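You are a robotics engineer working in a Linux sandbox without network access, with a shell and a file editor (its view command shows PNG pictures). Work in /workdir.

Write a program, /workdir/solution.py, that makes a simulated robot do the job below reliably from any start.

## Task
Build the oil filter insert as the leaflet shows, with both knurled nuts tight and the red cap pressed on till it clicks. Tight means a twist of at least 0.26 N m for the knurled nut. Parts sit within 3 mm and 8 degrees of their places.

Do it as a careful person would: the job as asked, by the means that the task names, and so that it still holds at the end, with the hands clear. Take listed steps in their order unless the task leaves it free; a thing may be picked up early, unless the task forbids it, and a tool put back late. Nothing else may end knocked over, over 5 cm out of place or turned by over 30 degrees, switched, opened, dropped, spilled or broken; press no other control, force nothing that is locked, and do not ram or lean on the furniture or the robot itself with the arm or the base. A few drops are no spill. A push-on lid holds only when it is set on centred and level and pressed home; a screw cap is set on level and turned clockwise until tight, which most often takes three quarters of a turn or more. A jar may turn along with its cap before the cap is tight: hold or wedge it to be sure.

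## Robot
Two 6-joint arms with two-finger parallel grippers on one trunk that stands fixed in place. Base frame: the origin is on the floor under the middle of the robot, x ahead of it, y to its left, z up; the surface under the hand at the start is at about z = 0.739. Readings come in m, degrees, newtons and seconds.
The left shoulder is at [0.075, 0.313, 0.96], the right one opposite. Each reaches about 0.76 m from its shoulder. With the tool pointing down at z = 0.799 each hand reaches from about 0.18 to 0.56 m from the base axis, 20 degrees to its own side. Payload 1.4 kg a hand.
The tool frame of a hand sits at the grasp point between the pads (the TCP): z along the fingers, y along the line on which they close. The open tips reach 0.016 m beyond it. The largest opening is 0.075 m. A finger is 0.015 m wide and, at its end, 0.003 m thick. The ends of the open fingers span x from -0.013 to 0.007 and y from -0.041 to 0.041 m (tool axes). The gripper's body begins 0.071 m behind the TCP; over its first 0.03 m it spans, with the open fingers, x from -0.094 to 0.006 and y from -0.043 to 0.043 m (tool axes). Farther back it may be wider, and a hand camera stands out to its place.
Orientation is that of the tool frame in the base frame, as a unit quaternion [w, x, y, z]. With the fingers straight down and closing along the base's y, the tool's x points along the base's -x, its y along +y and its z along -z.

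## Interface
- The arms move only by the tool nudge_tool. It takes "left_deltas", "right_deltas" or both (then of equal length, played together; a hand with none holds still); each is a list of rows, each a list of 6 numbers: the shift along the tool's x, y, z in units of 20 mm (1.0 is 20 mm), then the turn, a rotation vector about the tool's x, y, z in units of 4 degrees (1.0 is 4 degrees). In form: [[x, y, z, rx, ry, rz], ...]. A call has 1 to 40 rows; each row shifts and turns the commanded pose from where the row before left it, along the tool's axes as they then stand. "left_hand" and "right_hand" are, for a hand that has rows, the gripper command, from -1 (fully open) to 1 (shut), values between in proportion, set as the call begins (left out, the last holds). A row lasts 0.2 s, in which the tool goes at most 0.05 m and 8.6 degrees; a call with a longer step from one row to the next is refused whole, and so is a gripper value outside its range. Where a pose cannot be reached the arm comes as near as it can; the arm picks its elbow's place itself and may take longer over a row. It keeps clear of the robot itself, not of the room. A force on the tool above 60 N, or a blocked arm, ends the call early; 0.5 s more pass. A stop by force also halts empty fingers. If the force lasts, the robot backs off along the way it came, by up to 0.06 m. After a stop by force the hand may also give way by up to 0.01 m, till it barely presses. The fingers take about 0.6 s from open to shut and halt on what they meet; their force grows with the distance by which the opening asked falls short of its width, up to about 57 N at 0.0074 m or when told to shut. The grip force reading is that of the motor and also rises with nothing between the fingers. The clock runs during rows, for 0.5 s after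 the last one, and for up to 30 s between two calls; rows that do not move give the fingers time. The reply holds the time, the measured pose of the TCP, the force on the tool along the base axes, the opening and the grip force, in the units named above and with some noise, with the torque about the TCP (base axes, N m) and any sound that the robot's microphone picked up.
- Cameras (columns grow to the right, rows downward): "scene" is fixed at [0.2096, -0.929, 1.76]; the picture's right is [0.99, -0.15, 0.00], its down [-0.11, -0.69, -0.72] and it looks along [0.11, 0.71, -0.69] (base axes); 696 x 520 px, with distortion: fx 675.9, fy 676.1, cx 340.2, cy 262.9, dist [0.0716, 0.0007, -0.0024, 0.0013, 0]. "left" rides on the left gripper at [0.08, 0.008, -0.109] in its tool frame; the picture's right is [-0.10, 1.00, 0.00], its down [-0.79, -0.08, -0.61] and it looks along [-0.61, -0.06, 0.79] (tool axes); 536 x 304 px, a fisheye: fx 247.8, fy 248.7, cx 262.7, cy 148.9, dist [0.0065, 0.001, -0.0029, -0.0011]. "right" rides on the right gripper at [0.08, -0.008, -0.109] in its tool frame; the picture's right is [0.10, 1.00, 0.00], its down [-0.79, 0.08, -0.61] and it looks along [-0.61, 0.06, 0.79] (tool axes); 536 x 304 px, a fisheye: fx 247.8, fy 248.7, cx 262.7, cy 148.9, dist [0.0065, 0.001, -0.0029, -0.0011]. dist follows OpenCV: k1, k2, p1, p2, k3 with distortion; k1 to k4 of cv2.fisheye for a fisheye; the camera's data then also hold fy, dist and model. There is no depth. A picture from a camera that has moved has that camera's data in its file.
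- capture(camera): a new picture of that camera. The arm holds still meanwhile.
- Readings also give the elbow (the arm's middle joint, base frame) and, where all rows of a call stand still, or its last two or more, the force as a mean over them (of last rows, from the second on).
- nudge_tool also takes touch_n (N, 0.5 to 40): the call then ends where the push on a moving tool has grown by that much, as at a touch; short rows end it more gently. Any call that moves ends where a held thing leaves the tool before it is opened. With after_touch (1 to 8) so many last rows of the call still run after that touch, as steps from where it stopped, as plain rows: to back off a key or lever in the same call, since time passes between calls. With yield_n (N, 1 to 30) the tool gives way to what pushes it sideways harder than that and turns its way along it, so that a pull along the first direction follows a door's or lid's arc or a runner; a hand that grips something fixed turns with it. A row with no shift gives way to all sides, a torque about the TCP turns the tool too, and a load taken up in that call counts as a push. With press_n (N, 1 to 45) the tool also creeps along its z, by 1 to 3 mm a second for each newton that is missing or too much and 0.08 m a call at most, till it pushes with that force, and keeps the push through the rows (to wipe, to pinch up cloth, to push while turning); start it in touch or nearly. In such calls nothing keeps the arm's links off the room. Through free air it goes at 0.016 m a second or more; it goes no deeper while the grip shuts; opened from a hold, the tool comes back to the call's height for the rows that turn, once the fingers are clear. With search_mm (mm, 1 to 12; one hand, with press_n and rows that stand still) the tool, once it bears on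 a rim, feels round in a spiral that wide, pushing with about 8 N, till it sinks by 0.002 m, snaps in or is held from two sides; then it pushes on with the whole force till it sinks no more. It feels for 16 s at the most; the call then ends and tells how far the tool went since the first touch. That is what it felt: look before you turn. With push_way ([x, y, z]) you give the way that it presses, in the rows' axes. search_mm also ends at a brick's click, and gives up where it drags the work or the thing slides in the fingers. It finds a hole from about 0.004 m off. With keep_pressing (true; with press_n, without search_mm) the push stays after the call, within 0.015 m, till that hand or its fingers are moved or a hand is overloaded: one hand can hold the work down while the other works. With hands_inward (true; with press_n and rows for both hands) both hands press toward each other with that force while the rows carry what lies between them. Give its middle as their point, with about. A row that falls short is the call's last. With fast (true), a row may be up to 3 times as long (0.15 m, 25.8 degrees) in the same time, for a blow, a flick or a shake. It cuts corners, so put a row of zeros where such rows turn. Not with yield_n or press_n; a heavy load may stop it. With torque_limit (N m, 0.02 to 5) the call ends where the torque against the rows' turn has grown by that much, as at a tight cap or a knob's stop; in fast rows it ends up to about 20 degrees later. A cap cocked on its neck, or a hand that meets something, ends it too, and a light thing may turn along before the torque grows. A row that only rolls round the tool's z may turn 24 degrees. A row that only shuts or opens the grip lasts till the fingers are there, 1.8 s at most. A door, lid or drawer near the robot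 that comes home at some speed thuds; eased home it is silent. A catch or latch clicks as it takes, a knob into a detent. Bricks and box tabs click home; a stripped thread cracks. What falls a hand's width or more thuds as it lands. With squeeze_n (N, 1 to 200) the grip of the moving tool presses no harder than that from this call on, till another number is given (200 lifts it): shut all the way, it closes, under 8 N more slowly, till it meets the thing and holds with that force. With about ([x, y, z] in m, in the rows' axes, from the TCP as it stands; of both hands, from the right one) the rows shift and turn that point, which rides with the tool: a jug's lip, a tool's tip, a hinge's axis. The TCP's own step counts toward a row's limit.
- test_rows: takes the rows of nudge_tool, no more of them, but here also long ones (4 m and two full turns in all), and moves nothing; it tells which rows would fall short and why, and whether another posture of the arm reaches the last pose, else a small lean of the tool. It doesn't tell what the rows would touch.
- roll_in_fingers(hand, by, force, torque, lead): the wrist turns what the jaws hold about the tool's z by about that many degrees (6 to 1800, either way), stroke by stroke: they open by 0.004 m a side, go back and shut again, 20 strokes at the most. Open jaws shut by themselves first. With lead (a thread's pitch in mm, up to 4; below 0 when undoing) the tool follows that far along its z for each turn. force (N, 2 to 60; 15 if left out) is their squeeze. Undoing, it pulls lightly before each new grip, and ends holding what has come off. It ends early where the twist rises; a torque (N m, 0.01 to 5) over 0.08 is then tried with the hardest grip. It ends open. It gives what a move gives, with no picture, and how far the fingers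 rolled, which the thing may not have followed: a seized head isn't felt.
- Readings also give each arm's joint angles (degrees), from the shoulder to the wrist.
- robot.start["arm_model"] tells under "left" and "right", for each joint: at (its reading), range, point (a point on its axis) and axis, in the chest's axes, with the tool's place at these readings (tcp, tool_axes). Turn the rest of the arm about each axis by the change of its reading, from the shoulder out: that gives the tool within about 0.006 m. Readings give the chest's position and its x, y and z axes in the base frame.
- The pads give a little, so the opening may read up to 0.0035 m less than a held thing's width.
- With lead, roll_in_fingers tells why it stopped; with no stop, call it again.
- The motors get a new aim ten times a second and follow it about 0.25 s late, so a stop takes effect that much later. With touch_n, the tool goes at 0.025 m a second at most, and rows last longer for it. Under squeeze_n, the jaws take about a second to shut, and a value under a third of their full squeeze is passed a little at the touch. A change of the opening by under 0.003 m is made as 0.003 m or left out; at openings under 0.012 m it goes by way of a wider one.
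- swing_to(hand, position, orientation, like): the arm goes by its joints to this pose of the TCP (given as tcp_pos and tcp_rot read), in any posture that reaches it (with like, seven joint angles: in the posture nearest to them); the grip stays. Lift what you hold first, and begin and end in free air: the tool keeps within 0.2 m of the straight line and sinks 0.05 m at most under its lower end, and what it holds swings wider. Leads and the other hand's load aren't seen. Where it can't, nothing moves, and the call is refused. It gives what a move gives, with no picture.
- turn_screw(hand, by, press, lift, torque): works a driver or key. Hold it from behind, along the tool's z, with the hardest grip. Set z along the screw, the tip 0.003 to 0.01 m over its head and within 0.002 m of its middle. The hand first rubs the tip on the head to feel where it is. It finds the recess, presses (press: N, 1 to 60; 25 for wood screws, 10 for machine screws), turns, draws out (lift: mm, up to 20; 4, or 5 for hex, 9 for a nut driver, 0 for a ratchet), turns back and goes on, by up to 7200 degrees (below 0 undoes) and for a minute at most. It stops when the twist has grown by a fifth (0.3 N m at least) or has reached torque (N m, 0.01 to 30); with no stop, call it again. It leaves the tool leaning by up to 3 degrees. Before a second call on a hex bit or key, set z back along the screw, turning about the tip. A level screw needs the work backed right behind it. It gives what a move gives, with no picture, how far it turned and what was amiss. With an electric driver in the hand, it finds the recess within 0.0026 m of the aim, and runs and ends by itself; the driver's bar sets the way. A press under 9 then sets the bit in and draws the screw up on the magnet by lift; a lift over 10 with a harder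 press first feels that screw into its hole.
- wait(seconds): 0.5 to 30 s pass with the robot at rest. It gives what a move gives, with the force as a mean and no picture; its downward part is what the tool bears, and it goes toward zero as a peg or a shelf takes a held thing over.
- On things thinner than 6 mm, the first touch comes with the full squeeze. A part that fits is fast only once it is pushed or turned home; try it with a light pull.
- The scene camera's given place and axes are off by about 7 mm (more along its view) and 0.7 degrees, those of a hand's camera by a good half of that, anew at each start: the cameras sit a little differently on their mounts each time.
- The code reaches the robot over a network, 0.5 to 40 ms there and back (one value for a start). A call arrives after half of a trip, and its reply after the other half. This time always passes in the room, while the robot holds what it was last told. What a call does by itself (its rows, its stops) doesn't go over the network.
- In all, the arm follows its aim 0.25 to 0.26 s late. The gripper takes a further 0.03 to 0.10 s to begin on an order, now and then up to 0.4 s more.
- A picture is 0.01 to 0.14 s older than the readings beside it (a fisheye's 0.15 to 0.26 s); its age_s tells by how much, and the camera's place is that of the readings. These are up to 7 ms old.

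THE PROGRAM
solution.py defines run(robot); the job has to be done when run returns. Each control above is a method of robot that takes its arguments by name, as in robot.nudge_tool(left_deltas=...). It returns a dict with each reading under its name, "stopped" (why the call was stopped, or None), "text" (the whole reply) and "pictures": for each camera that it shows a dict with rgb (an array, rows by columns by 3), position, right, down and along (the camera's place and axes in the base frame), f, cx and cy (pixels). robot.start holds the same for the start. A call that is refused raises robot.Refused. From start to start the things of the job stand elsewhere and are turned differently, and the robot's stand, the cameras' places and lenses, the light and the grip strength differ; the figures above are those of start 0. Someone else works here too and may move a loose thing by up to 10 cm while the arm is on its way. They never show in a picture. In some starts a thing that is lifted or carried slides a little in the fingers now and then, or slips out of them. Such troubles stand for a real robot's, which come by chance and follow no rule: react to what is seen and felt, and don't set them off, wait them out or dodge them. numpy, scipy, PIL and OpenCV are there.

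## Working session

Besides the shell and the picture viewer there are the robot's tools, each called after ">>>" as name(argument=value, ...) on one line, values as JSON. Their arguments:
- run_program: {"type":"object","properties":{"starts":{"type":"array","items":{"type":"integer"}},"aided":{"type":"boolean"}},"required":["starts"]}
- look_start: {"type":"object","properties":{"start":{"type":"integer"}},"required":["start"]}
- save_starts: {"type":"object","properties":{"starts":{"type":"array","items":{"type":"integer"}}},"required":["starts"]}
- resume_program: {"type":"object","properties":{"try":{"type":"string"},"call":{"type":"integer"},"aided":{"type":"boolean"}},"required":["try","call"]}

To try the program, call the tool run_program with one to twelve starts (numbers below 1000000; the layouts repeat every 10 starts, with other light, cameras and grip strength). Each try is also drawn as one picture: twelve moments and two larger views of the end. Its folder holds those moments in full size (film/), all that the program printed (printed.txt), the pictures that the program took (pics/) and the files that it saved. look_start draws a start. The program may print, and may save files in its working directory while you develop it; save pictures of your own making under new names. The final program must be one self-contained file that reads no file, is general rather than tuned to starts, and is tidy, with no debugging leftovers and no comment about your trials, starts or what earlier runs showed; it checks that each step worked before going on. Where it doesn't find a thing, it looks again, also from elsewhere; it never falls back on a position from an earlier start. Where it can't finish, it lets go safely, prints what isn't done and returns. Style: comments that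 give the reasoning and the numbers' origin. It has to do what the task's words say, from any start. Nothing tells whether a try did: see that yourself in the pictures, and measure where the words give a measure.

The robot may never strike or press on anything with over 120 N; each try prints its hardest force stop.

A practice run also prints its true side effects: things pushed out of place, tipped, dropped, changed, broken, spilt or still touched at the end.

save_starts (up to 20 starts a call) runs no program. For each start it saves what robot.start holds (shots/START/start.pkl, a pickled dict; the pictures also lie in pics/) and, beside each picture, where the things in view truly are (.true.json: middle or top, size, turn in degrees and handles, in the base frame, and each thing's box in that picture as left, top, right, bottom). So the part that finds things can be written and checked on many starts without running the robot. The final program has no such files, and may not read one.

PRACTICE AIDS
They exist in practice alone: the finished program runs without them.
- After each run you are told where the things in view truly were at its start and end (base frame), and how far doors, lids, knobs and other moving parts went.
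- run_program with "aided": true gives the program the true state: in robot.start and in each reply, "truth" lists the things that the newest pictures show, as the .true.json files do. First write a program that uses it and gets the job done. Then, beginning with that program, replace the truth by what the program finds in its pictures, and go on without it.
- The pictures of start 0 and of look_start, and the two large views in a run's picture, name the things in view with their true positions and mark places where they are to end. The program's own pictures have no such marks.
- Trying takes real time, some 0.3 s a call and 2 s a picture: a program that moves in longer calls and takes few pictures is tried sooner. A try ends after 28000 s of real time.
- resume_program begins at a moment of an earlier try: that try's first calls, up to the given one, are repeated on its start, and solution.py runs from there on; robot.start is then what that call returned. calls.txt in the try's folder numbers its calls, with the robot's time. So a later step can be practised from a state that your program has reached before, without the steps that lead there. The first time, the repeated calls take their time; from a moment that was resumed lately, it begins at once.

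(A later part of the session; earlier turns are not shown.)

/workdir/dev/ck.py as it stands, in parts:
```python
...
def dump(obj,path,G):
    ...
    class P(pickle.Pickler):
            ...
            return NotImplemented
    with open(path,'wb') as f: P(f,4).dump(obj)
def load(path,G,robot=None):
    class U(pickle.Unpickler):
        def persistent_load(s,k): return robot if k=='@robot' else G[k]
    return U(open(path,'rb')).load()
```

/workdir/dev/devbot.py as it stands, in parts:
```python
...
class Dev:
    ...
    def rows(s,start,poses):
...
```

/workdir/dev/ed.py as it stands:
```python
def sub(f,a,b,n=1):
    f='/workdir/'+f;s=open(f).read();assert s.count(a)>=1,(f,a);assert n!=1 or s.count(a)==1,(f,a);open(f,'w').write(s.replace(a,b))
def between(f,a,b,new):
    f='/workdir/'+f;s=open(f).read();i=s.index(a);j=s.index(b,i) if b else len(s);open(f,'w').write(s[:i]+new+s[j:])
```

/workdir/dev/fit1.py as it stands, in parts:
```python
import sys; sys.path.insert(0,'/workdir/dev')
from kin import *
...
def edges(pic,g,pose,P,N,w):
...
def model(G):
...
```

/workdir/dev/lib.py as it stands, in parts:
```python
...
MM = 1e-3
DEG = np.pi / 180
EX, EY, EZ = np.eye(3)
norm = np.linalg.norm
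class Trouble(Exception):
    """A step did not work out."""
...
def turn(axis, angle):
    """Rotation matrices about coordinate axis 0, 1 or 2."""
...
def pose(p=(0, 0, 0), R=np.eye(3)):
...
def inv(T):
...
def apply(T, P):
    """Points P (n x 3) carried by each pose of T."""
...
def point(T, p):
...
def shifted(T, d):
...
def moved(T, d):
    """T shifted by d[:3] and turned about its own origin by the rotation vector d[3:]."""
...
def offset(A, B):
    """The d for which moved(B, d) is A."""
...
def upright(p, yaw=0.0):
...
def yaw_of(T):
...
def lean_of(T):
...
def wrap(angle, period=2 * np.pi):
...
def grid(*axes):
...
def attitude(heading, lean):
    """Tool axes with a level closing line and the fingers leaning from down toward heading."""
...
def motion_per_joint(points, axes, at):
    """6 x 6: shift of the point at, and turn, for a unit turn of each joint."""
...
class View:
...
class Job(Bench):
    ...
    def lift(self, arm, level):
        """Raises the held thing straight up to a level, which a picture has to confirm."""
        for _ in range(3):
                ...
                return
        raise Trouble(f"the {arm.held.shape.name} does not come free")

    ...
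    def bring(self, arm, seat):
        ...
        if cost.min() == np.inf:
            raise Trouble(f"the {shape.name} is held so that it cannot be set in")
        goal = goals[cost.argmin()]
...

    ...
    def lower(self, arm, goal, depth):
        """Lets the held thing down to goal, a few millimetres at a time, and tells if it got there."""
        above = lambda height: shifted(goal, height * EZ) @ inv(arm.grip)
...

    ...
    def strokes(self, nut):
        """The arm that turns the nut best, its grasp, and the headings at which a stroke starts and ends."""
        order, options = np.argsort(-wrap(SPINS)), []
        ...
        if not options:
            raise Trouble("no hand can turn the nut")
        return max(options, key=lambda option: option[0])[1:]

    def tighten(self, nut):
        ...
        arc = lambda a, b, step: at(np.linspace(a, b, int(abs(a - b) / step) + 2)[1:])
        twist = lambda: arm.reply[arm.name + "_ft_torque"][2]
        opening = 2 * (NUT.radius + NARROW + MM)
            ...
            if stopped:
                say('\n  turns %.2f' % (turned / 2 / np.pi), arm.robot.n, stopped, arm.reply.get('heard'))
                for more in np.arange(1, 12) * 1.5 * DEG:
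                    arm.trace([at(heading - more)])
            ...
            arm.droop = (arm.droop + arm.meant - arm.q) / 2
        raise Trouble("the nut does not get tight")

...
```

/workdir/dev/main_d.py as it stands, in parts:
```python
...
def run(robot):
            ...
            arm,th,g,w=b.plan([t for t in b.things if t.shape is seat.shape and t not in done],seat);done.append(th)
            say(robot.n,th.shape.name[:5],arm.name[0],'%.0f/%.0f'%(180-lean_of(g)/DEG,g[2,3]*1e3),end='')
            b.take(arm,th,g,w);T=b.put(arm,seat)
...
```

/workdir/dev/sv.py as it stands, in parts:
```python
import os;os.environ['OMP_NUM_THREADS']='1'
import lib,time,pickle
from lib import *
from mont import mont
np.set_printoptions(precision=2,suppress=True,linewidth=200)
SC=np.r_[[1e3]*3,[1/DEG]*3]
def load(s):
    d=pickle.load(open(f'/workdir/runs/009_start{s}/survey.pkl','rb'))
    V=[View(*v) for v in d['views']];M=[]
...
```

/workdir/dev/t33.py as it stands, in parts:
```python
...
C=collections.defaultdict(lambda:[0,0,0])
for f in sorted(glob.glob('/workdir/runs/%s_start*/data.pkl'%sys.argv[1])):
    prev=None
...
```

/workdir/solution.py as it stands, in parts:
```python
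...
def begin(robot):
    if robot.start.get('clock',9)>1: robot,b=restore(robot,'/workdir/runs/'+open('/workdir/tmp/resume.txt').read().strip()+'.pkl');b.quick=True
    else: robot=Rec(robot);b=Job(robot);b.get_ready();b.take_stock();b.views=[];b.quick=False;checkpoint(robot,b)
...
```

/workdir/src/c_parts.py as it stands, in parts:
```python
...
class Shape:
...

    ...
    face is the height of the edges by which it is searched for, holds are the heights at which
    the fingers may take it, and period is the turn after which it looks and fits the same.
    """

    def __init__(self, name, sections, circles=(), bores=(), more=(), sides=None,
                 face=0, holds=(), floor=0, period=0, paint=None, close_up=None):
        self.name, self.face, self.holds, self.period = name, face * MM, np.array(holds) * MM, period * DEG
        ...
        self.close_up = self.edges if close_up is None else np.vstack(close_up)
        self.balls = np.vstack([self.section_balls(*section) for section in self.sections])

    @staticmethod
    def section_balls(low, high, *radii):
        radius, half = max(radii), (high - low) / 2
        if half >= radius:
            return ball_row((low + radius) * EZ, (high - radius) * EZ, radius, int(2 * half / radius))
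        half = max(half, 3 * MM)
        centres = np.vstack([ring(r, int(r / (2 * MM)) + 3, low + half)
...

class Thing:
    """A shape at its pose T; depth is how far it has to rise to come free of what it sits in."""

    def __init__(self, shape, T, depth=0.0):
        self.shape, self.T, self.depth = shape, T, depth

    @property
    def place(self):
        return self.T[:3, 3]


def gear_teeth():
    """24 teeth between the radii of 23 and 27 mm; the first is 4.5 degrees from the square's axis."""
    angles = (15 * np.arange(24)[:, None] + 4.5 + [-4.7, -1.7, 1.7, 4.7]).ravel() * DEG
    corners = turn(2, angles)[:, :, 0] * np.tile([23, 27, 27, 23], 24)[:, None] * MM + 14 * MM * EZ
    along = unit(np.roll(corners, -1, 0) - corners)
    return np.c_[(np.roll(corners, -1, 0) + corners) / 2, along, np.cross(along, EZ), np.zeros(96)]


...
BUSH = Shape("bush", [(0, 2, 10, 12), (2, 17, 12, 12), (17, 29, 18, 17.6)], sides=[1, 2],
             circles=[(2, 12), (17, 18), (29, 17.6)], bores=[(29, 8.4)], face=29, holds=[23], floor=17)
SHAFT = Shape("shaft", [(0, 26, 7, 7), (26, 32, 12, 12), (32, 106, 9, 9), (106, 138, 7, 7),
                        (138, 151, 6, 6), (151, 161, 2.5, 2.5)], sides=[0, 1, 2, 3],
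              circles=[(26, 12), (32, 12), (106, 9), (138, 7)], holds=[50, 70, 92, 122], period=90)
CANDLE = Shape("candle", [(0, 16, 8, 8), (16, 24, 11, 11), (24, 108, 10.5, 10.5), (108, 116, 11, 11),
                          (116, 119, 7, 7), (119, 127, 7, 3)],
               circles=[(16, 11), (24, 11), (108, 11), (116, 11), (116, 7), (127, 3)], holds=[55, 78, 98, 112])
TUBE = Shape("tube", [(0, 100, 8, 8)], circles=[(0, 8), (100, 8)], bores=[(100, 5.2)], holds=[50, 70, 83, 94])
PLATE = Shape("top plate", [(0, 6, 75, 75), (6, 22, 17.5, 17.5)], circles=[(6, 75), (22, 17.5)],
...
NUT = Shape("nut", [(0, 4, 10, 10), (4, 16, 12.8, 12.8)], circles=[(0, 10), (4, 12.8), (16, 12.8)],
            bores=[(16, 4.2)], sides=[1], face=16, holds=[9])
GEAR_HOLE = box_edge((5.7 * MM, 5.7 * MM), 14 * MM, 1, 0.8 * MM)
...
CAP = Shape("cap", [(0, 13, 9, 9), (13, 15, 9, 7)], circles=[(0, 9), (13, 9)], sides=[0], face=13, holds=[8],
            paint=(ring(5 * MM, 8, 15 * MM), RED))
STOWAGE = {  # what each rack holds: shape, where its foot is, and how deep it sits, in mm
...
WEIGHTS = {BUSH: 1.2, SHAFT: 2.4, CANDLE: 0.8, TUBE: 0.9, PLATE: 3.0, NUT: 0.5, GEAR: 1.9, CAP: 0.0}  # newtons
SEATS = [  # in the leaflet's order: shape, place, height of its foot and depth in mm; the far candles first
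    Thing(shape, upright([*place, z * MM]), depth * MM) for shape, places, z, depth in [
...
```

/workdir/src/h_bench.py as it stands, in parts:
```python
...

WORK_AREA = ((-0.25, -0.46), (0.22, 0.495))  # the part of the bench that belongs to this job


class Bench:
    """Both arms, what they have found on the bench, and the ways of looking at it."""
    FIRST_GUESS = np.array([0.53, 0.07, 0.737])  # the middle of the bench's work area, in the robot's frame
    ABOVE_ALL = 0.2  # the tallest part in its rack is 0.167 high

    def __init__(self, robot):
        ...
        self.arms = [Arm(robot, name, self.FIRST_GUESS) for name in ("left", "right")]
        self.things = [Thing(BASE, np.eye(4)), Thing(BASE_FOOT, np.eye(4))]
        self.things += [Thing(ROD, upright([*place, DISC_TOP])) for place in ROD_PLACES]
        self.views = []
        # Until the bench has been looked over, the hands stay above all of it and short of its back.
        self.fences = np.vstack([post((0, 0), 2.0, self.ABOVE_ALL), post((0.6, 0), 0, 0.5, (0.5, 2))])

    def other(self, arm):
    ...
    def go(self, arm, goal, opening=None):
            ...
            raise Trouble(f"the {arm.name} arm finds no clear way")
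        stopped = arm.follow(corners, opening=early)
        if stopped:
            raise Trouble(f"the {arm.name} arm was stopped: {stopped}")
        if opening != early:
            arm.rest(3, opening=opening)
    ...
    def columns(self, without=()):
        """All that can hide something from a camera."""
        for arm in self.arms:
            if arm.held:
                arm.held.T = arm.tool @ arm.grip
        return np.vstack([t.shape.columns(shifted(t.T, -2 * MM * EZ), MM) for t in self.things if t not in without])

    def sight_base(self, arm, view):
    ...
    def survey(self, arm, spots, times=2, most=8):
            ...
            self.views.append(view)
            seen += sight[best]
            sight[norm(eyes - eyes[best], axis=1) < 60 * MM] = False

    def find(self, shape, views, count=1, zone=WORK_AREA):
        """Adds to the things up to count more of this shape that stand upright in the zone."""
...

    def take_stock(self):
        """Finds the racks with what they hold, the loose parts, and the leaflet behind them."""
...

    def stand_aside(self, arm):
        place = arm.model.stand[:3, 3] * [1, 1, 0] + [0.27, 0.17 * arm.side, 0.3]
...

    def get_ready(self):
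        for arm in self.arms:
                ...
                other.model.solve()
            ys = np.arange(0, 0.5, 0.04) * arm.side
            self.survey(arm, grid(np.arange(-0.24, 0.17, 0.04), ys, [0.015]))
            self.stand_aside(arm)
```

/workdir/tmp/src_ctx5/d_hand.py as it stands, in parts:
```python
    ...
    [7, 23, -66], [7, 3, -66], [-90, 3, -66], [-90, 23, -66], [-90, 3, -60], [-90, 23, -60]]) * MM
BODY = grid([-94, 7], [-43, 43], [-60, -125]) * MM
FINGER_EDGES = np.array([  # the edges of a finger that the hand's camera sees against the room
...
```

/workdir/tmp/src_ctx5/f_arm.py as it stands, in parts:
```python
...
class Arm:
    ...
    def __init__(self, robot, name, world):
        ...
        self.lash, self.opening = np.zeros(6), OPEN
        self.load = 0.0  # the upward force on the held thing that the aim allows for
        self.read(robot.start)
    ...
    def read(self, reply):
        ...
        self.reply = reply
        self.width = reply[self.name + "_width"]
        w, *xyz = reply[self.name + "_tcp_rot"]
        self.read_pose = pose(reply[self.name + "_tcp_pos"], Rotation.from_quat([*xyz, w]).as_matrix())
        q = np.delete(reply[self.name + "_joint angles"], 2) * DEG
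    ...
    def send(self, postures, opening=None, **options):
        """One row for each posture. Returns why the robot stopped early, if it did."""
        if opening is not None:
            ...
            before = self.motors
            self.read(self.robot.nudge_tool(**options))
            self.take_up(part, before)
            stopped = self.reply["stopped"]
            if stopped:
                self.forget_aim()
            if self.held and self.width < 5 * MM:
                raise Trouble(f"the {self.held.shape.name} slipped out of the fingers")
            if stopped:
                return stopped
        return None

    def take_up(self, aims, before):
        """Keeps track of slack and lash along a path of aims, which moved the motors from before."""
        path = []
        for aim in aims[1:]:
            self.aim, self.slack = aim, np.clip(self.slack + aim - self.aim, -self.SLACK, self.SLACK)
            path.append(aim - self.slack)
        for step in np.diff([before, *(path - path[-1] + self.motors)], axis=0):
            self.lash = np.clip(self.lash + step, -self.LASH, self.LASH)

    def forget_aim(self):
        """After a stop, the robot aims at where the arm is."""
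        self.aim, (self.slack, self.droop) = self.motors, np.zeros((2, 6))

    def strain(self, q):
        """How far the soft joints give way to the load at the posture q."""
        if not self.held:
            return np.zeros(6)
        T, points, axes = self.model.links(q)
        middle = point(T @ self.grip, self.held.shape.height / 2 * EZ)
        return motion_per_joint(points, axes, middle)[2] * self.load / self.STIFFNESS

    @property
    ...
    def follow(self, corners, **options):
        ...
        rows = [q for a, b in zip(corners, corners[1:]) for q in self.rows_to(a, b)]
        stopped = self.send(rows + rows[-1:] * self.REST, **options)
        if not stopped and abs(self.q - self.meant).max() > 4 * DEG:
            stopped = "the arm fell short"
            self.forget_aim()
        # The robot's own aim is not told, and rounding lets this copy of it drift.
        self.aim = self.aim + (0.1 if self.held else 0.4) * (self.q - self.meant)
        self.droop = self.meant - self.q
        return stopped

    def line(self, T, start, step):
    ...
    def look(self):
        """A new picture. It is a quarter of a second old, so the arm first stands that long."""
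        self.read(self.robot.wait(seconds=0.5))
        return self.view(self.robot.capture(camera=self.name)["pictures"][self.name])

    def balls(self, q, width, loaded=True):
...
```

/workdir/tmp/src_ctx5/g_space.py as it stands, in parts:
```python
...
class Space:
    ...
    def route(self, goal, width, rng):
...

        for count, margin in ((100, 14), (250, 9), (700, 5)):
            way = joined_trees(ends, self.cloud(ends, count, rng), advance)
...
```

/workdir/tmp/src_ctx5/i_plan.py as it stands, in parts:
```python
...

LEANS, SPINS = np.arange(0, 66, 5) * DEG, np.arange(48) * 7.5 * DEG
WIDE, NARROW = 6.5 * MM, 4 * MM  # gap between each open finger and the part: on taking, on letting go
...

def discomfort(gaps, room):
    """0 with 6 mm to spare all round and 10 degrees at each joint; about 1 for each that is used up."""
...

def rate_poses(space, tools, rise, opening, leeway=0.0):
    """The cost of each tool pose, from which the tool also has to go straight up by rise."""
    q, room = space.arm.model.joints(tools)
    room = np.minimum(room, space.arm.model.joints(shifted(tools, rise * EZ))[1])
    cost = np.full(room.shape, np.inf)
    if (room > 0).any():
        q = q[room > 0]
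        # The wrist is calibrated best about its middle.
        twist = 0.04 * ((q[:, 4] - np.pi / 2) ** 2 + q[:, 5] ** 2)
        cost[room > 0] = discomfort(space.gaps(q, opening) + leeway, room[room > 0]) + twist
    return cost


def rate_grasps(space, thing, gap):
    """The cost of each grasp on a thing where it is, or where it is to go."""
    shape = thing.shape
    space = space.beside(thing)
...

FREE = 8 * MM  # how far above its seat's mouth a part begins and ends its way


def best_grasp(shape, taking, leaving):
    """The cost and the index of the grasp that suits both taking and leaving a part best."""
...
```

```bash
cd /workdir/dev && python3 - <<'EOF'
from ed import *
f='src/c_parts.py'
between(f,'class Thing:','def gear_teeth','''class Thing:
    """A shape at its pose T. It has to rise by depth to come free of what it sits in or on; on
    the way down, the close fit begins at the height mouth."""

    def __init__(self, shape, T, depth=0.0, mouth=None):
        self.shape, self.T, self.depth, self.mouth = shape, T, depth, depth if mouth is None else mouth

    @property
    def place(self):
        return self.T[:3, 3]

    @property
    def middle(self):
        return point(self.T, self.shape.height / 2 * EZ)


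''')
sub(f,'holds=[55, 78, 98, 112])','holds=[78, 98, 112],\n               tilts=[90])')
sub(f,'holds=[50, 70, 92, 122], period=90)','holds=[70, 92, 122], period=90, tilts=[92.5])')
sub(f,'holds=[50, 70, 83, 94])','\n             holds=[50, 70, 83, 94], tilts=[90])')
sub(f,'holds=[23], floor=17)','holds=[23], floor=17,\n             tilts=[0, 180, 90, 68])')
sub(f,'face=16, holds=[9])','face=16, holds=[9], tilts=[0, 180, 90])')
sub(f,'15 * MM), RED))','15 * MM), RED), tilts=[0, 180, 90])')
sub(f,'period=0, paint=None, close_up=None):','period=0, tilts=(0,), paint=None, close_up=None):')
sub(f,'''    the fingers may take it, and period is the turn after which it looks and fits the same.
''','''    the fingers may take it, with their tips above floor, period is the turn after which it looks
    and fits the same, and tilts are the angles of its axis at which it can rest on a flat top.
''')
sub(f,'''        self.balls = np.vstack([self.section_balls(*section) for section in self.sections])
''','''        self.balls = np.vstack([self.section_balls(*section) for section in self.sections])
        self.rests = [self.resting(tilt * DEG) for tilt in tilts]

    def resting(self, tilt):
        """The pose with that tilt in which the middle is over the origin and the lowest point at 0."""
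        lowest = (self.sections[:, :2] * np.cos(tilt) - self.sections[:, 2:] * np.sin(tilt)).min()
        return pose([-self.height / 2 * np.sin(tilt), 0, -lowest], turn(1, tilt))
''')
between(f,'SEATS = [',None,'''STEPS = [  # the leaflet's: shape, places (the far candles first), and foot, depth and mouth in mm
    (BUSH, [(0, 0)], 23, 17, 17), (SHAFT, [(0, 0)], 26, 26, 26),
    (CANDLE, SOCKETS[np.argsort(-SOCKETS[:, 0])], 24, 16, 16), (TUBE, ROD_PLACES, 40, 122, 122),
    (PLATE, [(0, 0)], 140, 47, 35), (NUT, ROD_PLACES, 152.3, 9.7, 9.7),
    (GEAR, [(0, 0)], 162.5, 24.5, 12), (CAP, [(0, 0)], 178, 9, 9)]
KIT = {RACK: 2, HOLDER: 1, **{shape: len(places) for shape, places, *_ in STEPS}}
''')

f='src/d_hand.py'
sub(f,'BODY = grid(','FINGERTIP = np.array([4, 0, 16]) * MM  # the edge with which the shut, leaning hand touches a level top\nBODY = grid(')

f='src/f_arm.py'
sub(f,'self.load = 0.0  # the upward force on the held thing that the aim allows for','self.load = 0.0  # the upward force on the held thing, or with the fingertips, that the aim allows for\n        self.heard = ""')
sub(f,'''        self.width = reply[self.name + "_width"]
''','''        self.width = reply[self.name + "_width"]
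        self.heard += reply.get("heard") or ""
''')
sub(f,'''            self.read(self.robot.nudge_tool(**options))
            self.take_up(part, before)
            stopped = self.reply["stopped"]
            if stopped:
                self.forget_aim()
            if self.held and self.width < 5 * MM:
                raise Trouble(f"the {self.held.shape.name} slipped out of the fingers")
            if stopped:
                return stopped
        return None
''','''            try:
                self.read(self.robot.nudge_tool(**options))
            except self.robot.Refused as refusal:
                raise Trouble(f"the {self.name} arm refused a move: {refusal}") from refusal
            self.take_up(part, before)
            stopped = self.reply["stopped"]
            if stopped:
                self.forget_aim()
            self.check_hold()
            if stopped and "torque_limit" not in options:
                raise Trouble(f"the {self.name} arm was {stopped}")
            if stopped:
                return True
        return False

    def check_hold(self):
        if self.held and self.width < 6 * MM:
            name, self.held, self.load = self.held.shape.name, None, 0.0
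            raise Trouble(f"the {name} slipped out of the fingers")
''')
sub(f,'Returns why the robot stopped early, if it did.','Tells whether a torque limit ended the move.')
sub(f,'''        self.aim, (self.slack, self.droop) = self.motors, np.zeros((2, 6))
''','''        self.aim, (self.slack, self.droop) = self.motors, np.zeros((2, 6))
        self.load = max(self.load, 0.0)
''')
sub(f,'''        if not self.held:
            return np.zeros(6)
        T, points, axes = self.model.links(q)
        middle = point(T @ self.grip, self.held.shape.height / 2 * EZ)
        return motion_per_joint(points, axes, middle)[2] * self.load / self.STIFFNESS
''','''        T, points, axes = self.model.links(q)
        at = point(T @ self.grip, self.held.shape.height / 2 * EZ) if self.held else point(T, FINGERTIP)
        return motion_per_joint(points, axes, at)[2] * self.load / self.STIFFNESS
''')
sub(f,'''        stopped = self.send(rows + rows[-1:] * self.REST, **options)
        if not stopped and abs(self.q - self.meant).max() > 4 * DEG:
            stopped = "the arm fell short"
            self.forget_aim()
''','''        self.send(rows + rows[-1:] * self.REST, **options)
        if abs(self.q - self.meant).max() > 4 * DEG:
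            self.forget_aim()
            raise Trouble(f"the {self.name} arm fell short")
''')
sub(f,'''        self.droop = self.meant - self.q
        return stopped
''','''        self.droop = self.meant - self.q
''')
sub(f,'''        self.read(self.robot.wait(seconds=0.5))
''','''        self.read(self.robot.wait(seconds=0.5))
        self.check_hold()
''')

f='src/g_space.py'
sub(f,'((100, 14), (250, 9), (700, 5))','((30, 22), (100, 14), (250, 9), (700, 5))')

f='src/i_plan.py'
between(f,'LEANS, SPINS','def discomfort','''LEANS, SPINS = np.arange(-175, 181, 5) * DEG, np.arange(48) * 7.5 * DEG
WIDE, NARROW = 6.5 * MM, 4 * MM  # gap between each open finger and the part: on taking, on letting go
FREE = 8 * MM  # how far above what it sat in a part begins and ends its way


def grasp_poses(shape):
    """Tool poses in the part's frame (holds x leans x spins)."""
    poses, along, beside = [], np.cos(LEANS), abs(np.sin(LEANS))
    for hold in shape.holds:
        # Near its top, a part is taken by the middle of the finger's tip; lower down, by the whole
        # pad. From the side, the tips end short of the bench on which it may lie.
        beyond = np.where(beside > 0.85, np.minimum(shape.width_at(hold) / 2 - (2 + 2 * abs(along)) * MM, 8 * MM),
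                          8 * MM if hold > shape.height - 16 * MM else 14 * MM)
        tip = beyond * abs(along) + 5 * MM * beside + 2.5 * MM
        height = np.where(along > 0, np.maximum(hold, shape.floor + tip), np.minimum(hold, shape.height - tip))
        back = pose(MM * EX + np.outer(beyond - FINGERTIP[2], EZ))
        poses.append(pose(height[:, None, None] * EZ, attitude(SPINS, LEANS[:, None])) @ back[:, None])
    return np.array(poses)


''')
between(f,'def rate_poses','def rate_grasps','''def rate_poses(space, tools, rise, opening, leeway=0.0):
    """The cost of each tool pose, from which the tool also has to go straight up by rise."""
    cost = np.full(tools.shape[:-2], np.inf)
    fit = tools[..., 2, 2] < -np.cos(68 * DEG)
    q, room = space.arm.model.joints(tools[fit])
    room = np.minimum(room, space.arm.model.joints(shifted(tools[fit], rise * EZ))[1])
    fit[fit] = room > 0
    if fit.any():
        q = q[room > 0]
        # The wrist is calibrated best about its middle.
        twist = 0.04 * ((q[:, 4] - np.pi / 2) ** 2 + q[:, 5] ** 2)
        cost[fit] = discomfort(space.gaps(q, opening) + leeway, room[room > 0]) + twist
    return cost


''')
sub(f,'''FREE = 8 * MM  # how far above its seat's mouth a part begins and ends its way


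''','')

f='src/h_bench.py'
sub(f,'''        self.things = [Thing(BASE, np.eye(4)), Thing(BASE_FOOT, np.eye(4))]
        self.things += [Thing(ROD, upright([*place, DISC_TOP])) for place in ROD_PLACES]
        self.views = []
''','''        self.fixed = [Thing(BASE, np.eye(4)), Thing(BASE_FOOT, np.eye(4))]
        self.fixed += [Thing(ROD, upright([*place, DISC_TOP])) for place in ROD_PLACES]
        # A seat on the base or a slot in a rack is filled when it is among the things.
        self.seats = [Thing(shape, upright([*place, foot * MM]), depth * MM, mouth * MM)
                      for shape, places, foot, depth, mouth in STEPS for place in places]
        self.things, self.slots, self.views = list(self.fixed), [], []
''')
sub(f,'''        stopped = arm.follow(corners, opening=early)
        if stopped:
            raise Trouble(f"the {arm.name} arm was stopped: {stopped}")
''','''        arm.follow(corners, opening=early)
''')
sub(f,'''        for arm in self.arms:
            if arm.held:
                arm.held.T = arm.tool @ arm.grip
        return np.vstack([t.shape.columns(shifted(t.T, -2 * MM * EZ), MM) for t in self.things if t not in without])
''','''        held = [Thing(arm.held.shape, arm.carried) for arm in self.arms if arm.held and arm.held not in without]
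        return np.vstack([t.shape.columns(shifted(t.T, -2 * MM * EZ), MM) for t in self.standing(without) + held])
''')
sub(f,'''            seen += sight[best]
''','''            seen += sight[best] & view.sees(spots, self.columns())
''')
between(f,'    def find(','    def stand_aside','''    def locate(self, thing, views, shifts, spread):
        """Fits a thing that is where it was noted, or at one of the shifts, give or take spread."""
        shape, columns = thing.shape, self.columns([thing])
        outline = lambda view, T: shape.outline(view, T, columns)
        views = sorted(views, key=lambda view: -len(outline(view, thing.T)) / norm(view.eye - thing.middle) ** 2)[:4]
        start, _ = best_pose(views, outline, thing.T, shifted(thing.T, shifts))
        swing = 5 * DEG if shape.period or abs(thing.T[2, 2]) < 0.9 else 1e-4
        return Fit(views, outline, start, belief(spread, [2e-3, 2e-3, swing]), windows=(3, 2, 1.5, 1.5))

    def lacking(self, shape):
        return KIT[shape] - sum(thing.shape is shape for thing in self.things)

    def find(self, shape, zone=WORK_AREA):
        """Adds to the things those lacking of this shape that stand upright in the zone."""
        columns = self.columns()
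        face = shape.edges[abs(shape.edges[:, 2] - shape.face) < MM]
        yaws = np.arange(0, shape.period + 1e-6, 1.25 * MM / norm(face[:, :2], axis=1).max())
        on_bench = belief([3 * MM, 3 * MM, 0.3 * MM], [1e-4, 1e-4, 3 * DEG if shape.period else 1e-4])
        for T in Chart(self.views, *zone, shape.face, columns).matches(face, yaws, KIT[shape] + 4, shape.paint):
            near = [view for view in self.views if norm(view.eye - T[:3, 3]) < 0.48]
            fit = Fit(near, lambda v, T: shape.outline(v, T, columns), T, on_bench, windows=(3, 2, 1.5))
            others = np.vstack([t.shape.posts(t.T) for t in self.standing()])
            free = post_gaps(fit.T[None, None, :3, 3], np.array([shape.radius]), others).min() > -3 * MM
            if self.lacking(shape) and free and fit.support > 0.5 and shape.tint(near, fit.T, columns) > 0.55:
                self.things.append(Thing(shape, fit.T))

    def check_seats(self, step):
        """Notes which seats are filled, up to those of the step's shape. What is under a part that
        is there cannot have left; a part that sits too high counts as a loose one."""
        self.things = self.fixed + [seat for seat in self.seats if seat in self.things or seat.shape is step]
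        there = []
        for seat in self.things[:len(self.fixed) - 1:-1]:
            if any(norm((other.place - seat.place)[:2]) < other.shape.radius for other in there):
                continue
            fit = self.locate(seat, self.views, np.outer(np.arange(-9 * MM, seat.depth, MM), EZ), MM)
            note('seat ' + seat.shape.name[:4], offset(fit.T, seat.T), int(fit.support * 100))
            high = fit.T[2, 3] - seat.place[2]
            if fit.support > SEEN and high < 4 * MM:
                there.append(seat)
                continue
            self.things.remove(seat)
            if fit.support > SEEN:
                self.things.append(Thing(seat.shape, fit.T, seat.depth - high))

    def check_slots(self):
        self.slots = [Thing(shape, rack.T @ pose(np.array(place) * MM), depth * MM)
                      for rack in self.things for shape, place, depth in STOWAGE.get(rack.shape, ())]
        likely = [slot for slot in self.slots if self.lacking(slot.shape)]
        self.things += likely
        for slot in likely:
            fit = self.locate(slot, self.views, level_shifts(2 * MM), MM)
            note('slot ' + slot.shape.name[:4], offset(fit.T, slot.T), int(fit.support * 100))
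            if fit.support < SEEN:
                self.things.remove(slot)

    def find_leaflet(self):
        """The leaflet is 0.42 m wide and leans back by 25 degrees or more: a flight of steps covers it."""
        foot = line_edge(-0.21 * EY, 0.21 * EY, EX)
        T = Chart(self.views, (0.04, -0.45), (0.3, 0.45), 0, self.columns()).matches(
            foot, np.arange(-25, 25, 0.4) * DEG, 1)[0]
        steps = [post(point(T, [0.2 + 0.02 * k, 0, 0]), 0, 0.043 * (k + 1), (0.2, 0.215), yaw_of(T)) for k in range(7)]
        # Left and right of the work area lie the things of other jobs, the taller ones toward the back.
        (_, right), (_, left) = WORK_AREA
        self.fences = np.vstack(steps + [post((x, y), 0, top, (0.25, 0.3))
                                         for y in (right - 0.28, left + 0.31) for x, top in ((0, 0.04), (0.31, 0.15))])

    def take_stock(self, step):
        """Notes anew all that the views show: on the base, in the racks and loose on the bench."""
        self.check_seats(step)
        self.find(RACK)
        self.find(HOLDER)
        self.check_slots()
        for shape in (PLATE, GEAR, BUSH, NUT, CAP):
            if self.lacking(shape):
                self.find(shape)
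        if self.fences is self.UNSEEN:
            self.find_leaflet()

    def look_around(self, step=None):
        """Looks over the whole work area, and again from elsewhere while something is lacking."""
        for times in (2, 4):
            for arm in self.arms:
                self.stand_aside(self.other(arm))
                self.survey(arm, grid(np.arange(-0.24, 0.17, 0.04), np.arange(0, 0.5, 0.04) * arm.side, [0.015]), times)
            self.take_stock(step)
            if not any(self.lacking(shape) for shape in KIT):
                break
        self.views = []

''')
sub(f,'''            ys = np.arange(0, 0.5, 0.04) * arm.side
            self.survey(arm, grid(np.arange(-0.24, 0.17, 0.04), ys, [0.015]))
''','')
sub(f,'''    ABOVE_ALL = 0.2  # the tallest part in its rack is 0.167 high
''','''    # Until the bench has been looked over, the hands stay short of its back and above all of it:
    # the tallest part in its rack is 0.167 high.
    UNSEEN = np.vstack([post((0, 0), 2.0, 0.2), post((0.6, 0), 0, 0.5, (0.5, 2))])
''')
sub(f,'''        # Until the bench has been looked over, the hands stay above all of it and short of its back.
        self.fences = np.vstack([post((0, 0), 2.0, self.ABOVE_ALL), post((0.6, 0), 0, 0.5, (0.5, 2))])
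''','''        self.fences = self.UNSEEN
''')
sub(f,'''belongs to this job
''','''belongs to this job
SEEN = 0.42  # a thing that is there shows 0.6 to 0.9 of its outline, and chance edges up to 0.3


def level_shifts(most):
    side = np.arange(-most, most + 1e-6, 0.5 * MM)
    return grid(side, side, [0.0])
''')
EOF
cat > ../src/j_job.py <<'EOF'


# ---------------------------------------------------------------- moving parts

class Handling(Bench):
    """Takes a part from where it is and sets it in a place."""

    def plan(self, things, seat):
        """The first move of the best way to get one of the things into the seat: arm, thing, grasp
        index and place. Where no grasp suits both ends, it is set down and taken anew in between."""
        def rate(thing, gap):
            return [rate_grasps(Space(arm, self.posts(arm, [thing])), thing, gap) for arm in self.arms]

        def best_move(taking):
            moves = []
            for place, (onward, leaving) in goals.items():
                for arm, *costs in zip(self.arms, taking, leaving):
                    cost, index = best_grasp(seat.shape, *costs)
                    moves.append((cost + onward, arm, index, place))
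            return min(moves, key=lambda move: move[0])

        starts, goals, stops = {thing: rate(thing, WIDE) for thing in things}, {seat: (0, rate(seat, NARROW))}, None
        for _ in range(3):
            thing = min(starts, key=lambda thing: best_move(starts[thing])[0])
            cost, arm, index, place = best_move(starts[thing])
            if cost < np.inf:
                return arm, thing, index, place
            stops = stops or {stop: rate(stop, WIDE) for stop in self.stopovers(seat.shape)}
            goals = {stop: (best_move(costs)[0], costs) for stop, costs in stops.items()}
        raise Trouble(f"no hand can bring a {seat.shape.name} to its place")

    def stopovers(self, shape):
        """Free places for a part: empty slots, and every way of resting on the roomiest spots."""
        spots = grid(np.arange(-0.22, 0, 0.01), np.arange(-0.39, 0.39, 0.01), [0.0]).reshape(-1, 3, 26, 3)
        posts, places = np.vstack([t.shape.posts(t.T) for t in self.standing()]), []
        for third in spots.swapaxes(0, 1).reshape(3, -1, 1, 3):
            spot = third[post_gaps(third, np.array([60 * MM]), posts).min(1).argmax(), 0]
            places += [Thing(shape, upright(spot, yaw) @ rest) for rest in shape.rests
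                       for yaw in np.arange(0, 360, 45 if abs(rest[2, 2]) < 0.9 or shape.period else 360) * DEG]
        clear = lambda place: post_gaps(apply(place.T[None], shape.balls[:, :3]), shape.balls[:, 3], posts).min()
        return ([slot for slot in self.slots if slot.shape is shape and slot not in self.things]
                + [place for place in places if clear(place) > 12 * MM])

    def confirm(self, arm, thing, reach):
        """Where a new picture shows the thing, which has to be within reach of where it was noted."""
        fit = self.locate(thing, [arm.look()], level_shifts(reach), [1.2 * MM, 1.2 * MM, 0.5 * MM])
        note('seen', offset(fit.T, thing.T), int(fit.support * 100))
        if fit.support < SEEN:
            raise Trouble(f"the {thing.shape.name} is not where it should be")
        return fit.T

    def take(self, arm, thing, index):
        shape = thing.shape
        grasp, width = grasp_poses(shape)[index], shape.width_at(shape.holds[index[0]])
        self.stand_aside(self.other(arm))
        self.go_near(arm, thing.T @ grasp, width + 2 * WIDE)
        thing.T = self.confirm(arm, thing, 8 * MM)
        arm.approach(thing.T @ grasp, (14, 5))
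        note('at', offset(arm.tool, thing.T @ grasp))
        if norm(offset(arm.tool, thing.T @ grasp)[:3]) > 4.5 * MM:
            raise Trouble(f"something keeps the hand from the {shape.name}")
        arm.rest(6, opening=0)
        if abs(arm.width + 1.2 * MM - width) > 3 * MM:  # the pads give by about 1.2 mm
            raise Trouble(f"the fingers missed the {shape.name}")
        arm.held, arm.grip = thing, inv(arm.tool) @ thing.T
        arm.grip[1, 3] -= point(arm.grip, grasp[2, 3] * EZ)[1]  # the fingers centre what they hold
        arm.bear(WEIGHTS[shape])
        self.lift(arm, thing.place[2] + thing.depth + FREE)

    def go_near(self, arm, T, opening):
        self.go(arm, arm.model.joints(way_out(self.space(arm), T, opening))[0], opening)

    def lift(self, arm, level):
        """Raises the held thing straight up to a level, which a picture has to confirm."""
        for _ in range(4):
            arm.glide(shifted(arm.target, (level + 3 * MM - arm.carried[2, 3]) * EZ), 4 * MM)
            self.check_grip(arm)
            if arm.carried[2, 3] > level - 3 * MM:
                return
        raise Trouble(f"the {arm.held.shape.name} does not come free")

    def check_grip(self, arm):
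        """Sees how the held thing sits in the fingers. It may have slid, and swung between the pads."""
        view = arm.look()
        based = self.sight_base(arm, view)
        shape, columns = arm.held.shape, self.columns([arm.held])
        pivot = pose(inv(arm.grip)[:3, 3])
        outline = lambda view, T: shape.outline(view, T @ inv(pivot), columns)
        prior = belief([MM, 0.7 * MM, MM], np.array([0.7, 1.2, 0.7]) * DEG, arm.tool[:3, :3])
        expected = arm.carried @ pivot
        fit = Fit([view], outline, expected, prior)
        for swings in ([0], np.arange(-15, 16, 1.5)):
            slide, swing = grid(np.arange(-40, 12, 0.7) * MM, swings).T
            poses = pose(expected[:3, 3] + np.outer(slide, expected[:3, 2]),
                         arm.tool[:3, :3] @ turn(1, swing * DEG) @ arm.grip[:3, :3])
            other = Fit([view], outline, best_pose([view], outline, expected, poses)[0], prior)
            fit = other if other.support > fit.support + 0.05 else fit
        before = arm.grip
        note('grip', offset(inv(arm.tool) @ fit.T @ inv(pivot), before), int(fit.support * 100), 'B' * based)
        if fit.support < SEEN:
            raise Trouble(f"the {shape.name} does not sit right in the fingers")
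        arm.grip = inv(arm.tool) @ fit.T @ inv(pivot)

    def put(self, arm, place):
        """Sets the held thing in its place, lets it go, and sees that it stays there."""
        for trial in trials(place.shape):
            goal = self.bring(arm, moved(place.T, trial), place.depth)
            self.check_grip(arm)
            if self.lower(arm, goal, place):
                break
            arm.glide(shifted(goal, (place.depth + FREE) * EZ) @ inv(arm.grip), 4 * MM)
        else:
            raise Trouble(f"the {place.shape.name} does not go in")
        self.settle(arm, goal)
        self.things.remove(arm.held)
        self.things.append(place)
        place.T, arm.held = pose(place.place, goal[:3, :3]), None
        self.withdraw(arm)
        self.confirm(arm, place, 2 * MM)

    def bring(self, arm, T, depth):
        """Carries the held thing to above T, or a like pose that suits the hand better; returns that."""
        shape = arm.held.shape
        goals = T @ pose(R=turn(2, np.arange(0, 2 * np.pi - 1e-6, shape.period or 5 * DEG)))
        tools = goals @ inv(arm.grip)
        space = Space(arm, self.posts(arm), loaded=False)
        cost = rate_poses(space, tools, depth + FREE, arm.width + 2 * NARROW, 3 * MM)
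        if cost.min() == np.inf:
            raise Trouble(f"the {shape.name} is held so that it cannot be set in")
        # It arrives as high as the arm reaches, in case it has slid on the way.
        q, room = arm.model.joints(shifted(tools[cost.argmin()], np.outer(depth + FREE + np.arange(0, 25, 4) * MM, EZ)))
        self.go(arm, q[room >= min(room[0], 2 * DEG)][-1])
        return goals[cost.argmin()]

    def lower(self, arm, goal, place):
        """Lets the held thing down to goal, a few millimetres at a time, and tells if it got there."""
        above = lambda height: shifted(goal, height * EZ) @ inv(arm.grip)
        level = lambda: arm.carried[2, 3] - goal[2, 3]
        arm.approach(above(place.mouth + 2.5 * MM), ((place.depth - place.mouth) / MM + 6, 4, 2), EZ)
        note('hover', offset(arm.carried, goal))
        weight, push = arm.load, 0
        while level() > 1.5 * MM:
            aimed = max(level() - max(7 * MM, (place.mouth - level()) / 3), -3 * MM)
            arm.trace([above(z) for z in np.linspace(level() - MM, aimed, 6)])
            if level() > max(aimed + 4 * MM, 1.5 * MM):
                # A light push helps it over a chamfer or past friction, but not past a flat rim.
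                caught, push = level(), push + 2
                note('caught', offset(arm.carried, goal))
                arm.glide(above(caught - MM))
                arm.bear(weight - push)
                arm.load = weight
                arm.glide(above(level() - MM), 3 * MM)
                if level() < caught - 1.5 * MM:
                    push = 0
                elif push > 4 or caught > place.mouth - 2.5 * MM:
                    break
        note('end', offset(arm.carried, goal))
        return level() < 4 * MM  # no seat has a ledge that low, and heights are only known to 2 mm

    def settle(self, arm, goal):
        """Hands the weight over to the seat, or the soft wrist would spring up, and sets the thing
        straight: a tall one that is let go a degree off plumb rocks and may jump out."""
        aim = pose(arm.carried[:3, 3] - MM * EZ, goal[:3, :3])
        arm.glide(aim @ inv(arm.grip))
        arm.bear(0)
        for _ in range(5):
            askew = np.cross(arm.carried[:3, 2], goal[:3, 2])
            say(' askew %.2f' % (norm(askew) / DEG), end='')
            if norm(askew) * arm.held.shape.height < 0.6 * MM:
                break
            aim = moved(aim, np.r_[0, 0, 0, 0.7 * askew])
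            arm.glide(aim @ inv(arm.grip))

    def withdraw(self, arm):
        """Opens the fingers, if they are shut, and takes the hand a little way off."""
        if arm.opening == 0:
            arm.bear(0, 3) if arm.load else None
            arm.rest(4, opening=min(arm.width + 2 * NARROW + 2 * MM, OPEN))
        arm.glide(way_out(self.space(arm), arm.tool, arm.opening))

    def free_hands(self):
        """Puts back what a hand holds, and takes both hands off the work."""
        for arm in self.arms:
            if arm.held:
                self.put(arm, arm.held)
            elif self.space(arm).clearance(arm.q, arm.width) < 8 * MM:
                self.withdraw(arm)


def trials(shape):
    """Shifts and turns with which to try a seat: a sunflower spiral out to 4 mm, and for the gear
    all the turns that the free shaft may have taken, in steps within the square's play of 7 degrees."""
    shifts = [turn(2, 2.4 * k)[:, 0] * np.sqrt(k) * MM for k in range(16)]
    yaws = [0, 10, -10, 20, -20, 0, 30, -30, 40, -40] if shape is GEAR else [0]
    return [np.r_[shift, 0, 0, yaw * DEG] for shift in shifts for yaw in yaws][:40]
EOF
cat > ../src/k_job.py <<'EOF'


# ---------------------------------------------------------------- the job

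class Job(Handling):
    ATTEMPTS = 8  # at one seat, before giving up
    THREAD = 7.5 * MM  # a nut goes down by six turns of 1.25 mm
    # A free nut reads 0.05 N m, and readings scatter by 0.1: FIRM is safely past the 0.26 asked
    # for. Pads that slip before that, grip after grip, have to reach ENOUGH.
    FIRM, ENOUGH = 0.44, 0.33

    def __init__(self, robot):
        super().__init__(robot)
        self.fast = []  # nuts that are tight, and the cap once it has clicked

    def to_do(self):
        return [seat for seat in self.seats
                if seat not in self.things or seat.shape in (NUT, CAP) and seat not in self.fast]

    def build(self):
        self.get_ready()
        self.look_around()
        attempts, in_doubt = collections.Counter(), False
        while self.to_do() or in_doubt:
            seat = (self.to_do() or self.seats[-1:])[0]
            # The plate covers all that went before, so that is looked over first.
            in_doubt |= seat.shape is PLATE and not attempts[seat]
            attempts[seat] += 1
            if attempts[seat] > 2 * self.ATTEMPTS:
                raise Trouble(f"too many attempts at the {seat.shape.name}")
            try:
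                if in_doubt:
                    self.free_hands()
                    self.look_around(seat.shape)
                    in_doubt = False
                else:
                    self.work_on(seat)
            except Trouble as trouble:
                print(f"Looking again, since {trouble}.")
                say(' TROUBLE', self.arms[0].robot.n, trouble)
                in_doubt = True

    def work_on(self, seat):
        if seat in self.things:
            (self.tighten if seat.shape is NUT else self.click_on)(seat)
            self.fast.append(seat)
            return
        loose = [thing for thing in self.things if thing.shape is seat.shape and thing not in self.seats]
        if not loose:
            raise Trouble(f"no loose {seat.shape.name} is to be seen")
        in_the_way = [thing for thing in loose if norm(thing.middle[:2]) < BASE.radius]
        arm, thing, index, place = self.plan(in_the_way or loose, seat)
        say(arm.robot.n, seat.shape.name[:5], arm.name[0], '%.0f/%.0f' % (LEANS[index[1]] / DEG, seat.shape.holds[index[0]] * 1e3), '' if place is seat else 'STOPOVER', end='')
        self.take(arm, thing, index)
        self.put(arm, place)

    def strokes(self, nut):
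        """The arm that turns the nut best, its grasp, and the headings at which a stroke starts and ends."""
        order, options = np.argsort(-wrap(SPINS)), []
        for arm in self.arms:
            cost = rate_grasps(Space(arm, self.posts(arm)), nut, NARROW + MM)[0]
            for lean, grasp, row in zip(LEANS, grasp_poses(NUT)[0, :, 0], cost):
                for fits, run in itertools.groupby(order, lambda k: row[k] < 0.7):
                    run = wrap(SPINS[list(run)])
                    half = min(np.ptp(run) / 2, 66 * DEG)
                    if fits and half > 10 * DEG:
                        options.append((half - 0.6 * abs(lean), arm, grasp, run.mean() + half, run.mean() - half))
        if not options:
            raise Trouble("no hand can turn the nut")
        return max(options, key=lambda option: option[0])[1:]

    def tighten(self, seat):
        """Runs a nut down, stroke by stroke: the leaning hand swings round the rod."""
        nut = Thing(NUT, upright(seat.place - 0.7 * self.THREAD * EZ))
        arm, grasp, first, last = self.strokes(nut)
        at = lambda heading: upright(nut.place, heading) @ grasp
        arc = lambda a, b, step: at(np.linspace(a, b, int(abs(a - b) / step) + 2)[1:])
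        heading = lambda T: yaw_of(T @ inv(grasp))
        opening = 2 * (NUT.radius + NARROW + MM)
        self.stand_aside(self.other(arm))
        self.go_near(arm, at(first), opening)
        arm.approach(at(first), (14, 5))
        say(arm.robot.n, 'stroke', arm.name, round(180 - lean_of(grasp) / DEG), round(first / DEG), round(last / DEG), end='')
        turns, peaks = 0, [0]
        while turns < 8 and max(peaks) < self.FIRM and sum(peak > 0.2 for peak in peaks) < 8:
            arm.rest(4, opening=0)
            if abs(arm.width - 2 * NUT.radius) > 4 * MM:
                raise Trouble("the fingers missed the nut")
            # Joint friction alone can pass 0.2 N m, so that limit is kept for the last turn.
            step, limit = (3 * DEG, 0.2) if turns > 5.5 or max(peaks) > 0.2 else (6 * DEG, 0.4)
            stopped = arm.trace(arc(first, last, step), torque_limit=limit)
            reached = heading(arm.tool)
            turns += max(first - reached, 10 * DEG) / (2 * np.pi)
            if stopped:
                say('\n  turns %.2f' % turns, arm.robot.n, end='')
                peaks.append(self.twist(arm, at(reached - np.arange(2, 17, 2) * DEG)))
            arm.rest(3, opening=opening)
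            arm.trace(arc(heading(arm.target), first, 6 * DEG))
            arm.droop = (arm.droop + arm.meant - arm.q) / 2
        self.withdraw(arm)
        if max(peaks) < self.ENOUGH:
            raise Trouble("the nut does not get tight")
        seat.T = shifted(seat.T, -self.THREAD * EZ)

    def twist(self, arm, poses):
        """Turns on through the poses till the twist is firm; returns the most that two readings in a row gave."""
        readings, most = [0], 0
        for T in poses:
            arm.trace([T])
            readings.append(arm.reply[arm.name + "_ft_torque"][2])
            say(' %.2f' % readings[-1], NUTYAW(arm), end='')
            most = max(most, np.mean(readings[-2:]))
            if most > self.FIRM or readings[-1] > 0.6 or (len(readings) > 4 and most < 0.15):
                break
        arm.glide(arm.tool)
        return most

    def click_on(self, cap):
        """Presses the cap down with the shut fingertips, harder and harder till it clicks."""
        leans = np.arange(5, 61, 5)[:, None] * DEG
        tools = pose(cap.place + CAP.height * EZ, attitude(SPINS, leans)) @ pose(-FINGERTIP)
        options = []
        for arm in self.arms:
            cost = rate_poses(Space(arm, self.posts(arm, [cap])), tools, 12 * MM, 0)
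            # The soft wrist bears most when it stands over the fingertips.
            wrist = arm.model.links(arm.model.joints(tools)[0])[1][..., 3, :2]
            cost += 8 * norm(wrist - cap.place[:2], axis=-1)
            options.append((cost.min(), arm, tools[np.unravel_index(cost.argmin(), cost.shape)]))
        cost, arm, touch = min(options, key=lambda option: option[0])
        if cost == np.inf:
            raise Trouble("no hand can press the cap")
        say(arm.robot.n, 'press', arm.name, round(180 - lean_of(touch) / DEG), end='')
        self.stand_aside(self.other(arm))
        self.go_near(arm, touch, 30 * MM)
        touch = shifted(touch, (self.confirm(arm, cap, 2 * MM)[:3, 3] - cap.place) / 2)
        arm.rest(4, opening=0)
        arm.approach(shifted(touch, 2 * MM * EZ), (8, 4), EZ)
        arm.glide(shifted(touch, -MM * EZ), MM)
        arm.heard = ""
        for force in range(3, 40, 2):
            arm.bear(-force)
            note(str(force), offset(arm.tool @ pose(FINGERTIP), touch @ pose(FINGERTIP)), arm.heard)
            if "snap" in arm.heard and force > PRESS or norm(point(arm.tool, FINGERTIP)[:2] - cap.place[:2]) > 5 * MM:
                break
        arm.bear(0, 3)
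        arm.glide(shifted(touch, 10 * MM * EZ), 3 * MM)
        if "snap" not in arm.heard:
            raise Trouble("the cap did not click")


def run(robot):
    job = Job(robot)
    try:
        job.build()
    except Trouble as trouble:
        print(f"Giving up: {trouble}.")
    try:
        job.free_hands()
        for arm in job.arms:
            job.stand_aside(arm)
    except Trouble as trouble:
        print(f"The hands are not clear: {trouble}.")
    left = [seat.shape.name + (" (set on, but not fast)" if seat in job.things else "") for seat in job.to_do()]
    print("Not done: " + ", ".join(left) + "." if left else "The oil filter insert is built.")
EOF
cat > common.py <<'EOF'

import sys,pickle,time,copy,traceback; sys.path.insert(0,'/workdir/dev')
import ck
from rec import Rec
np.set_printoptions(precision=1,suppress=True,linewidth=200)
SC=np.r_[[1e3]*3,[1/DEG]*3]
LOG=open('log.txt','w');SHOTS=open('shots.bin','wb');PRESS=0;JOB=[None]
def say(*a,end='\n'): print(*a,end=end,file=LOG,flush=True)
def note(tag,d,*more): say(' '+tag,','.join('%.1f'%x for x in (d*SC)[:3]),*more,end='')
def NUTYAW(arm): return ''
def hook(cls,name):
    def deco(f):
        old=getattr(cls,name);setattr(cls,name,lambda *a,**k:f(old,*a,**k))
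    return deco
def checkpoint(b,name='ck'): ck.dump(b.__dict__,'%s%d.pkl'%(name,b.arms[0].robot.n),globals())
@hook(Arm,'look')
def _(old,a):
    v=old(a);b=JOB[0]
    ck.dump(dict(n=a.robot.n,arm=a.name,view=v,T0=v.T,tool=a.tool,width=a.width,things=[(t.shape,next((x.carried for x in b.arms if x.held is t),t.T)) for t in b.things],k=b.things.index(a.held) if a.held else None,truth=a.robot.log[-1][3].get('truth')),SHOTS,globals());return v
@hook(Job,'work_on')
def _(old,b,seat): checkpoint(b);old(b,seat);say()
@hook(Job,'take_stock')
def _(old,b,step):
    checkpoint(b,'st');say(b.arms[0].robot.n,'stock',len(b.views),end='');old(b,step);say(' lacking',[s.name for s in KIT if b.lacking(s)])
@hook(Job,'free_hands')
def _(old,b): checkpoint(b,'tr');old(b)
@hook(Job,'__init__')
def _(old,b,robot):
    JOB[0]=b
    if robot.n:
        b.__dict__=ck.load(RESUME,globals(),robot);skip=['get_ready']+['look_around']*('/st' not in RESUME)
        for a in b.arms: a.read(robot.start)
        for k in skip:
            def once(*a,k=k,old=getattr(Job,k)):
                setattr(Job,k,old)
                if k=='look_around' and '/tr' in RESUME: b.free_hands();b.look_around((b.to_do() or b.seats[-1:])[0].shape)
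            setattr(Job,k,once)
    else: old(b,robot)
RESUME='/workdir/runs/'+open('/workdir/tmp/resume.txt').read().strip()+'.pkl'
real_run=run
def run(robot):
    robot=Rec(robot,int(RESUME.split('/')[-1][2:-4]) if robot.start.get('clock',9)>1 else 0)
    try: real_run(robot)
    except KeyboardInterrupt: pass
    finally: pickle.dump(robot.log,open('log.pkl','wb'))
EOF
python3 - <<'EOF'
from ed import *
sub('dev/ck.py',"    with open(path,'wb') as f: P(f,4).dump(obj)","    f=open(path,'wb') if isinstance(path,str) else path;P(f,4).dump(obj);f.flush()")
sub('dev/ck.py',"    return U(open(path,'rb')).load()","""    import os
    if path.endswith('shots.pkl') and not os.path.exists(path):
        f=open(path[:-3]+'bin','rb');S=[]
        try:
            while 1: S.append(U(f).load())
        except EOFError: pass
        L=path.replace('shots','log');return dict(shots=S,log=pickle.load(open(L,'rb')) if os.path.exists(L) else [])
    return U(open(path,'rb')).load()""")
EOF
cat > main_a.py <<'EOF'
PRESS=26
def NUTYAW(arm):
    tr=[t for t in arm.robot.capture(camera='scene')['truth'] if 'knurled' in t['name'] and t['centre'][2]>.85]
    return '%.0f/%s'%(yaw_of(arm.tool)/DEG,','.join('%.0f'%t['yaw'] for t in tr))
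EOF
./build.sh main_a.py; ls ../runs/022_start10/ck105.pkl -la; cat t2[0-3].py | head -5 >/dev/null
```

```text
1875 solution.py
ATTR? fit any 1427
-rw-r--r-- 1 agent agent 17214331 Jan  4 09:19 ../runs/022_start10/ck105.pkl
```

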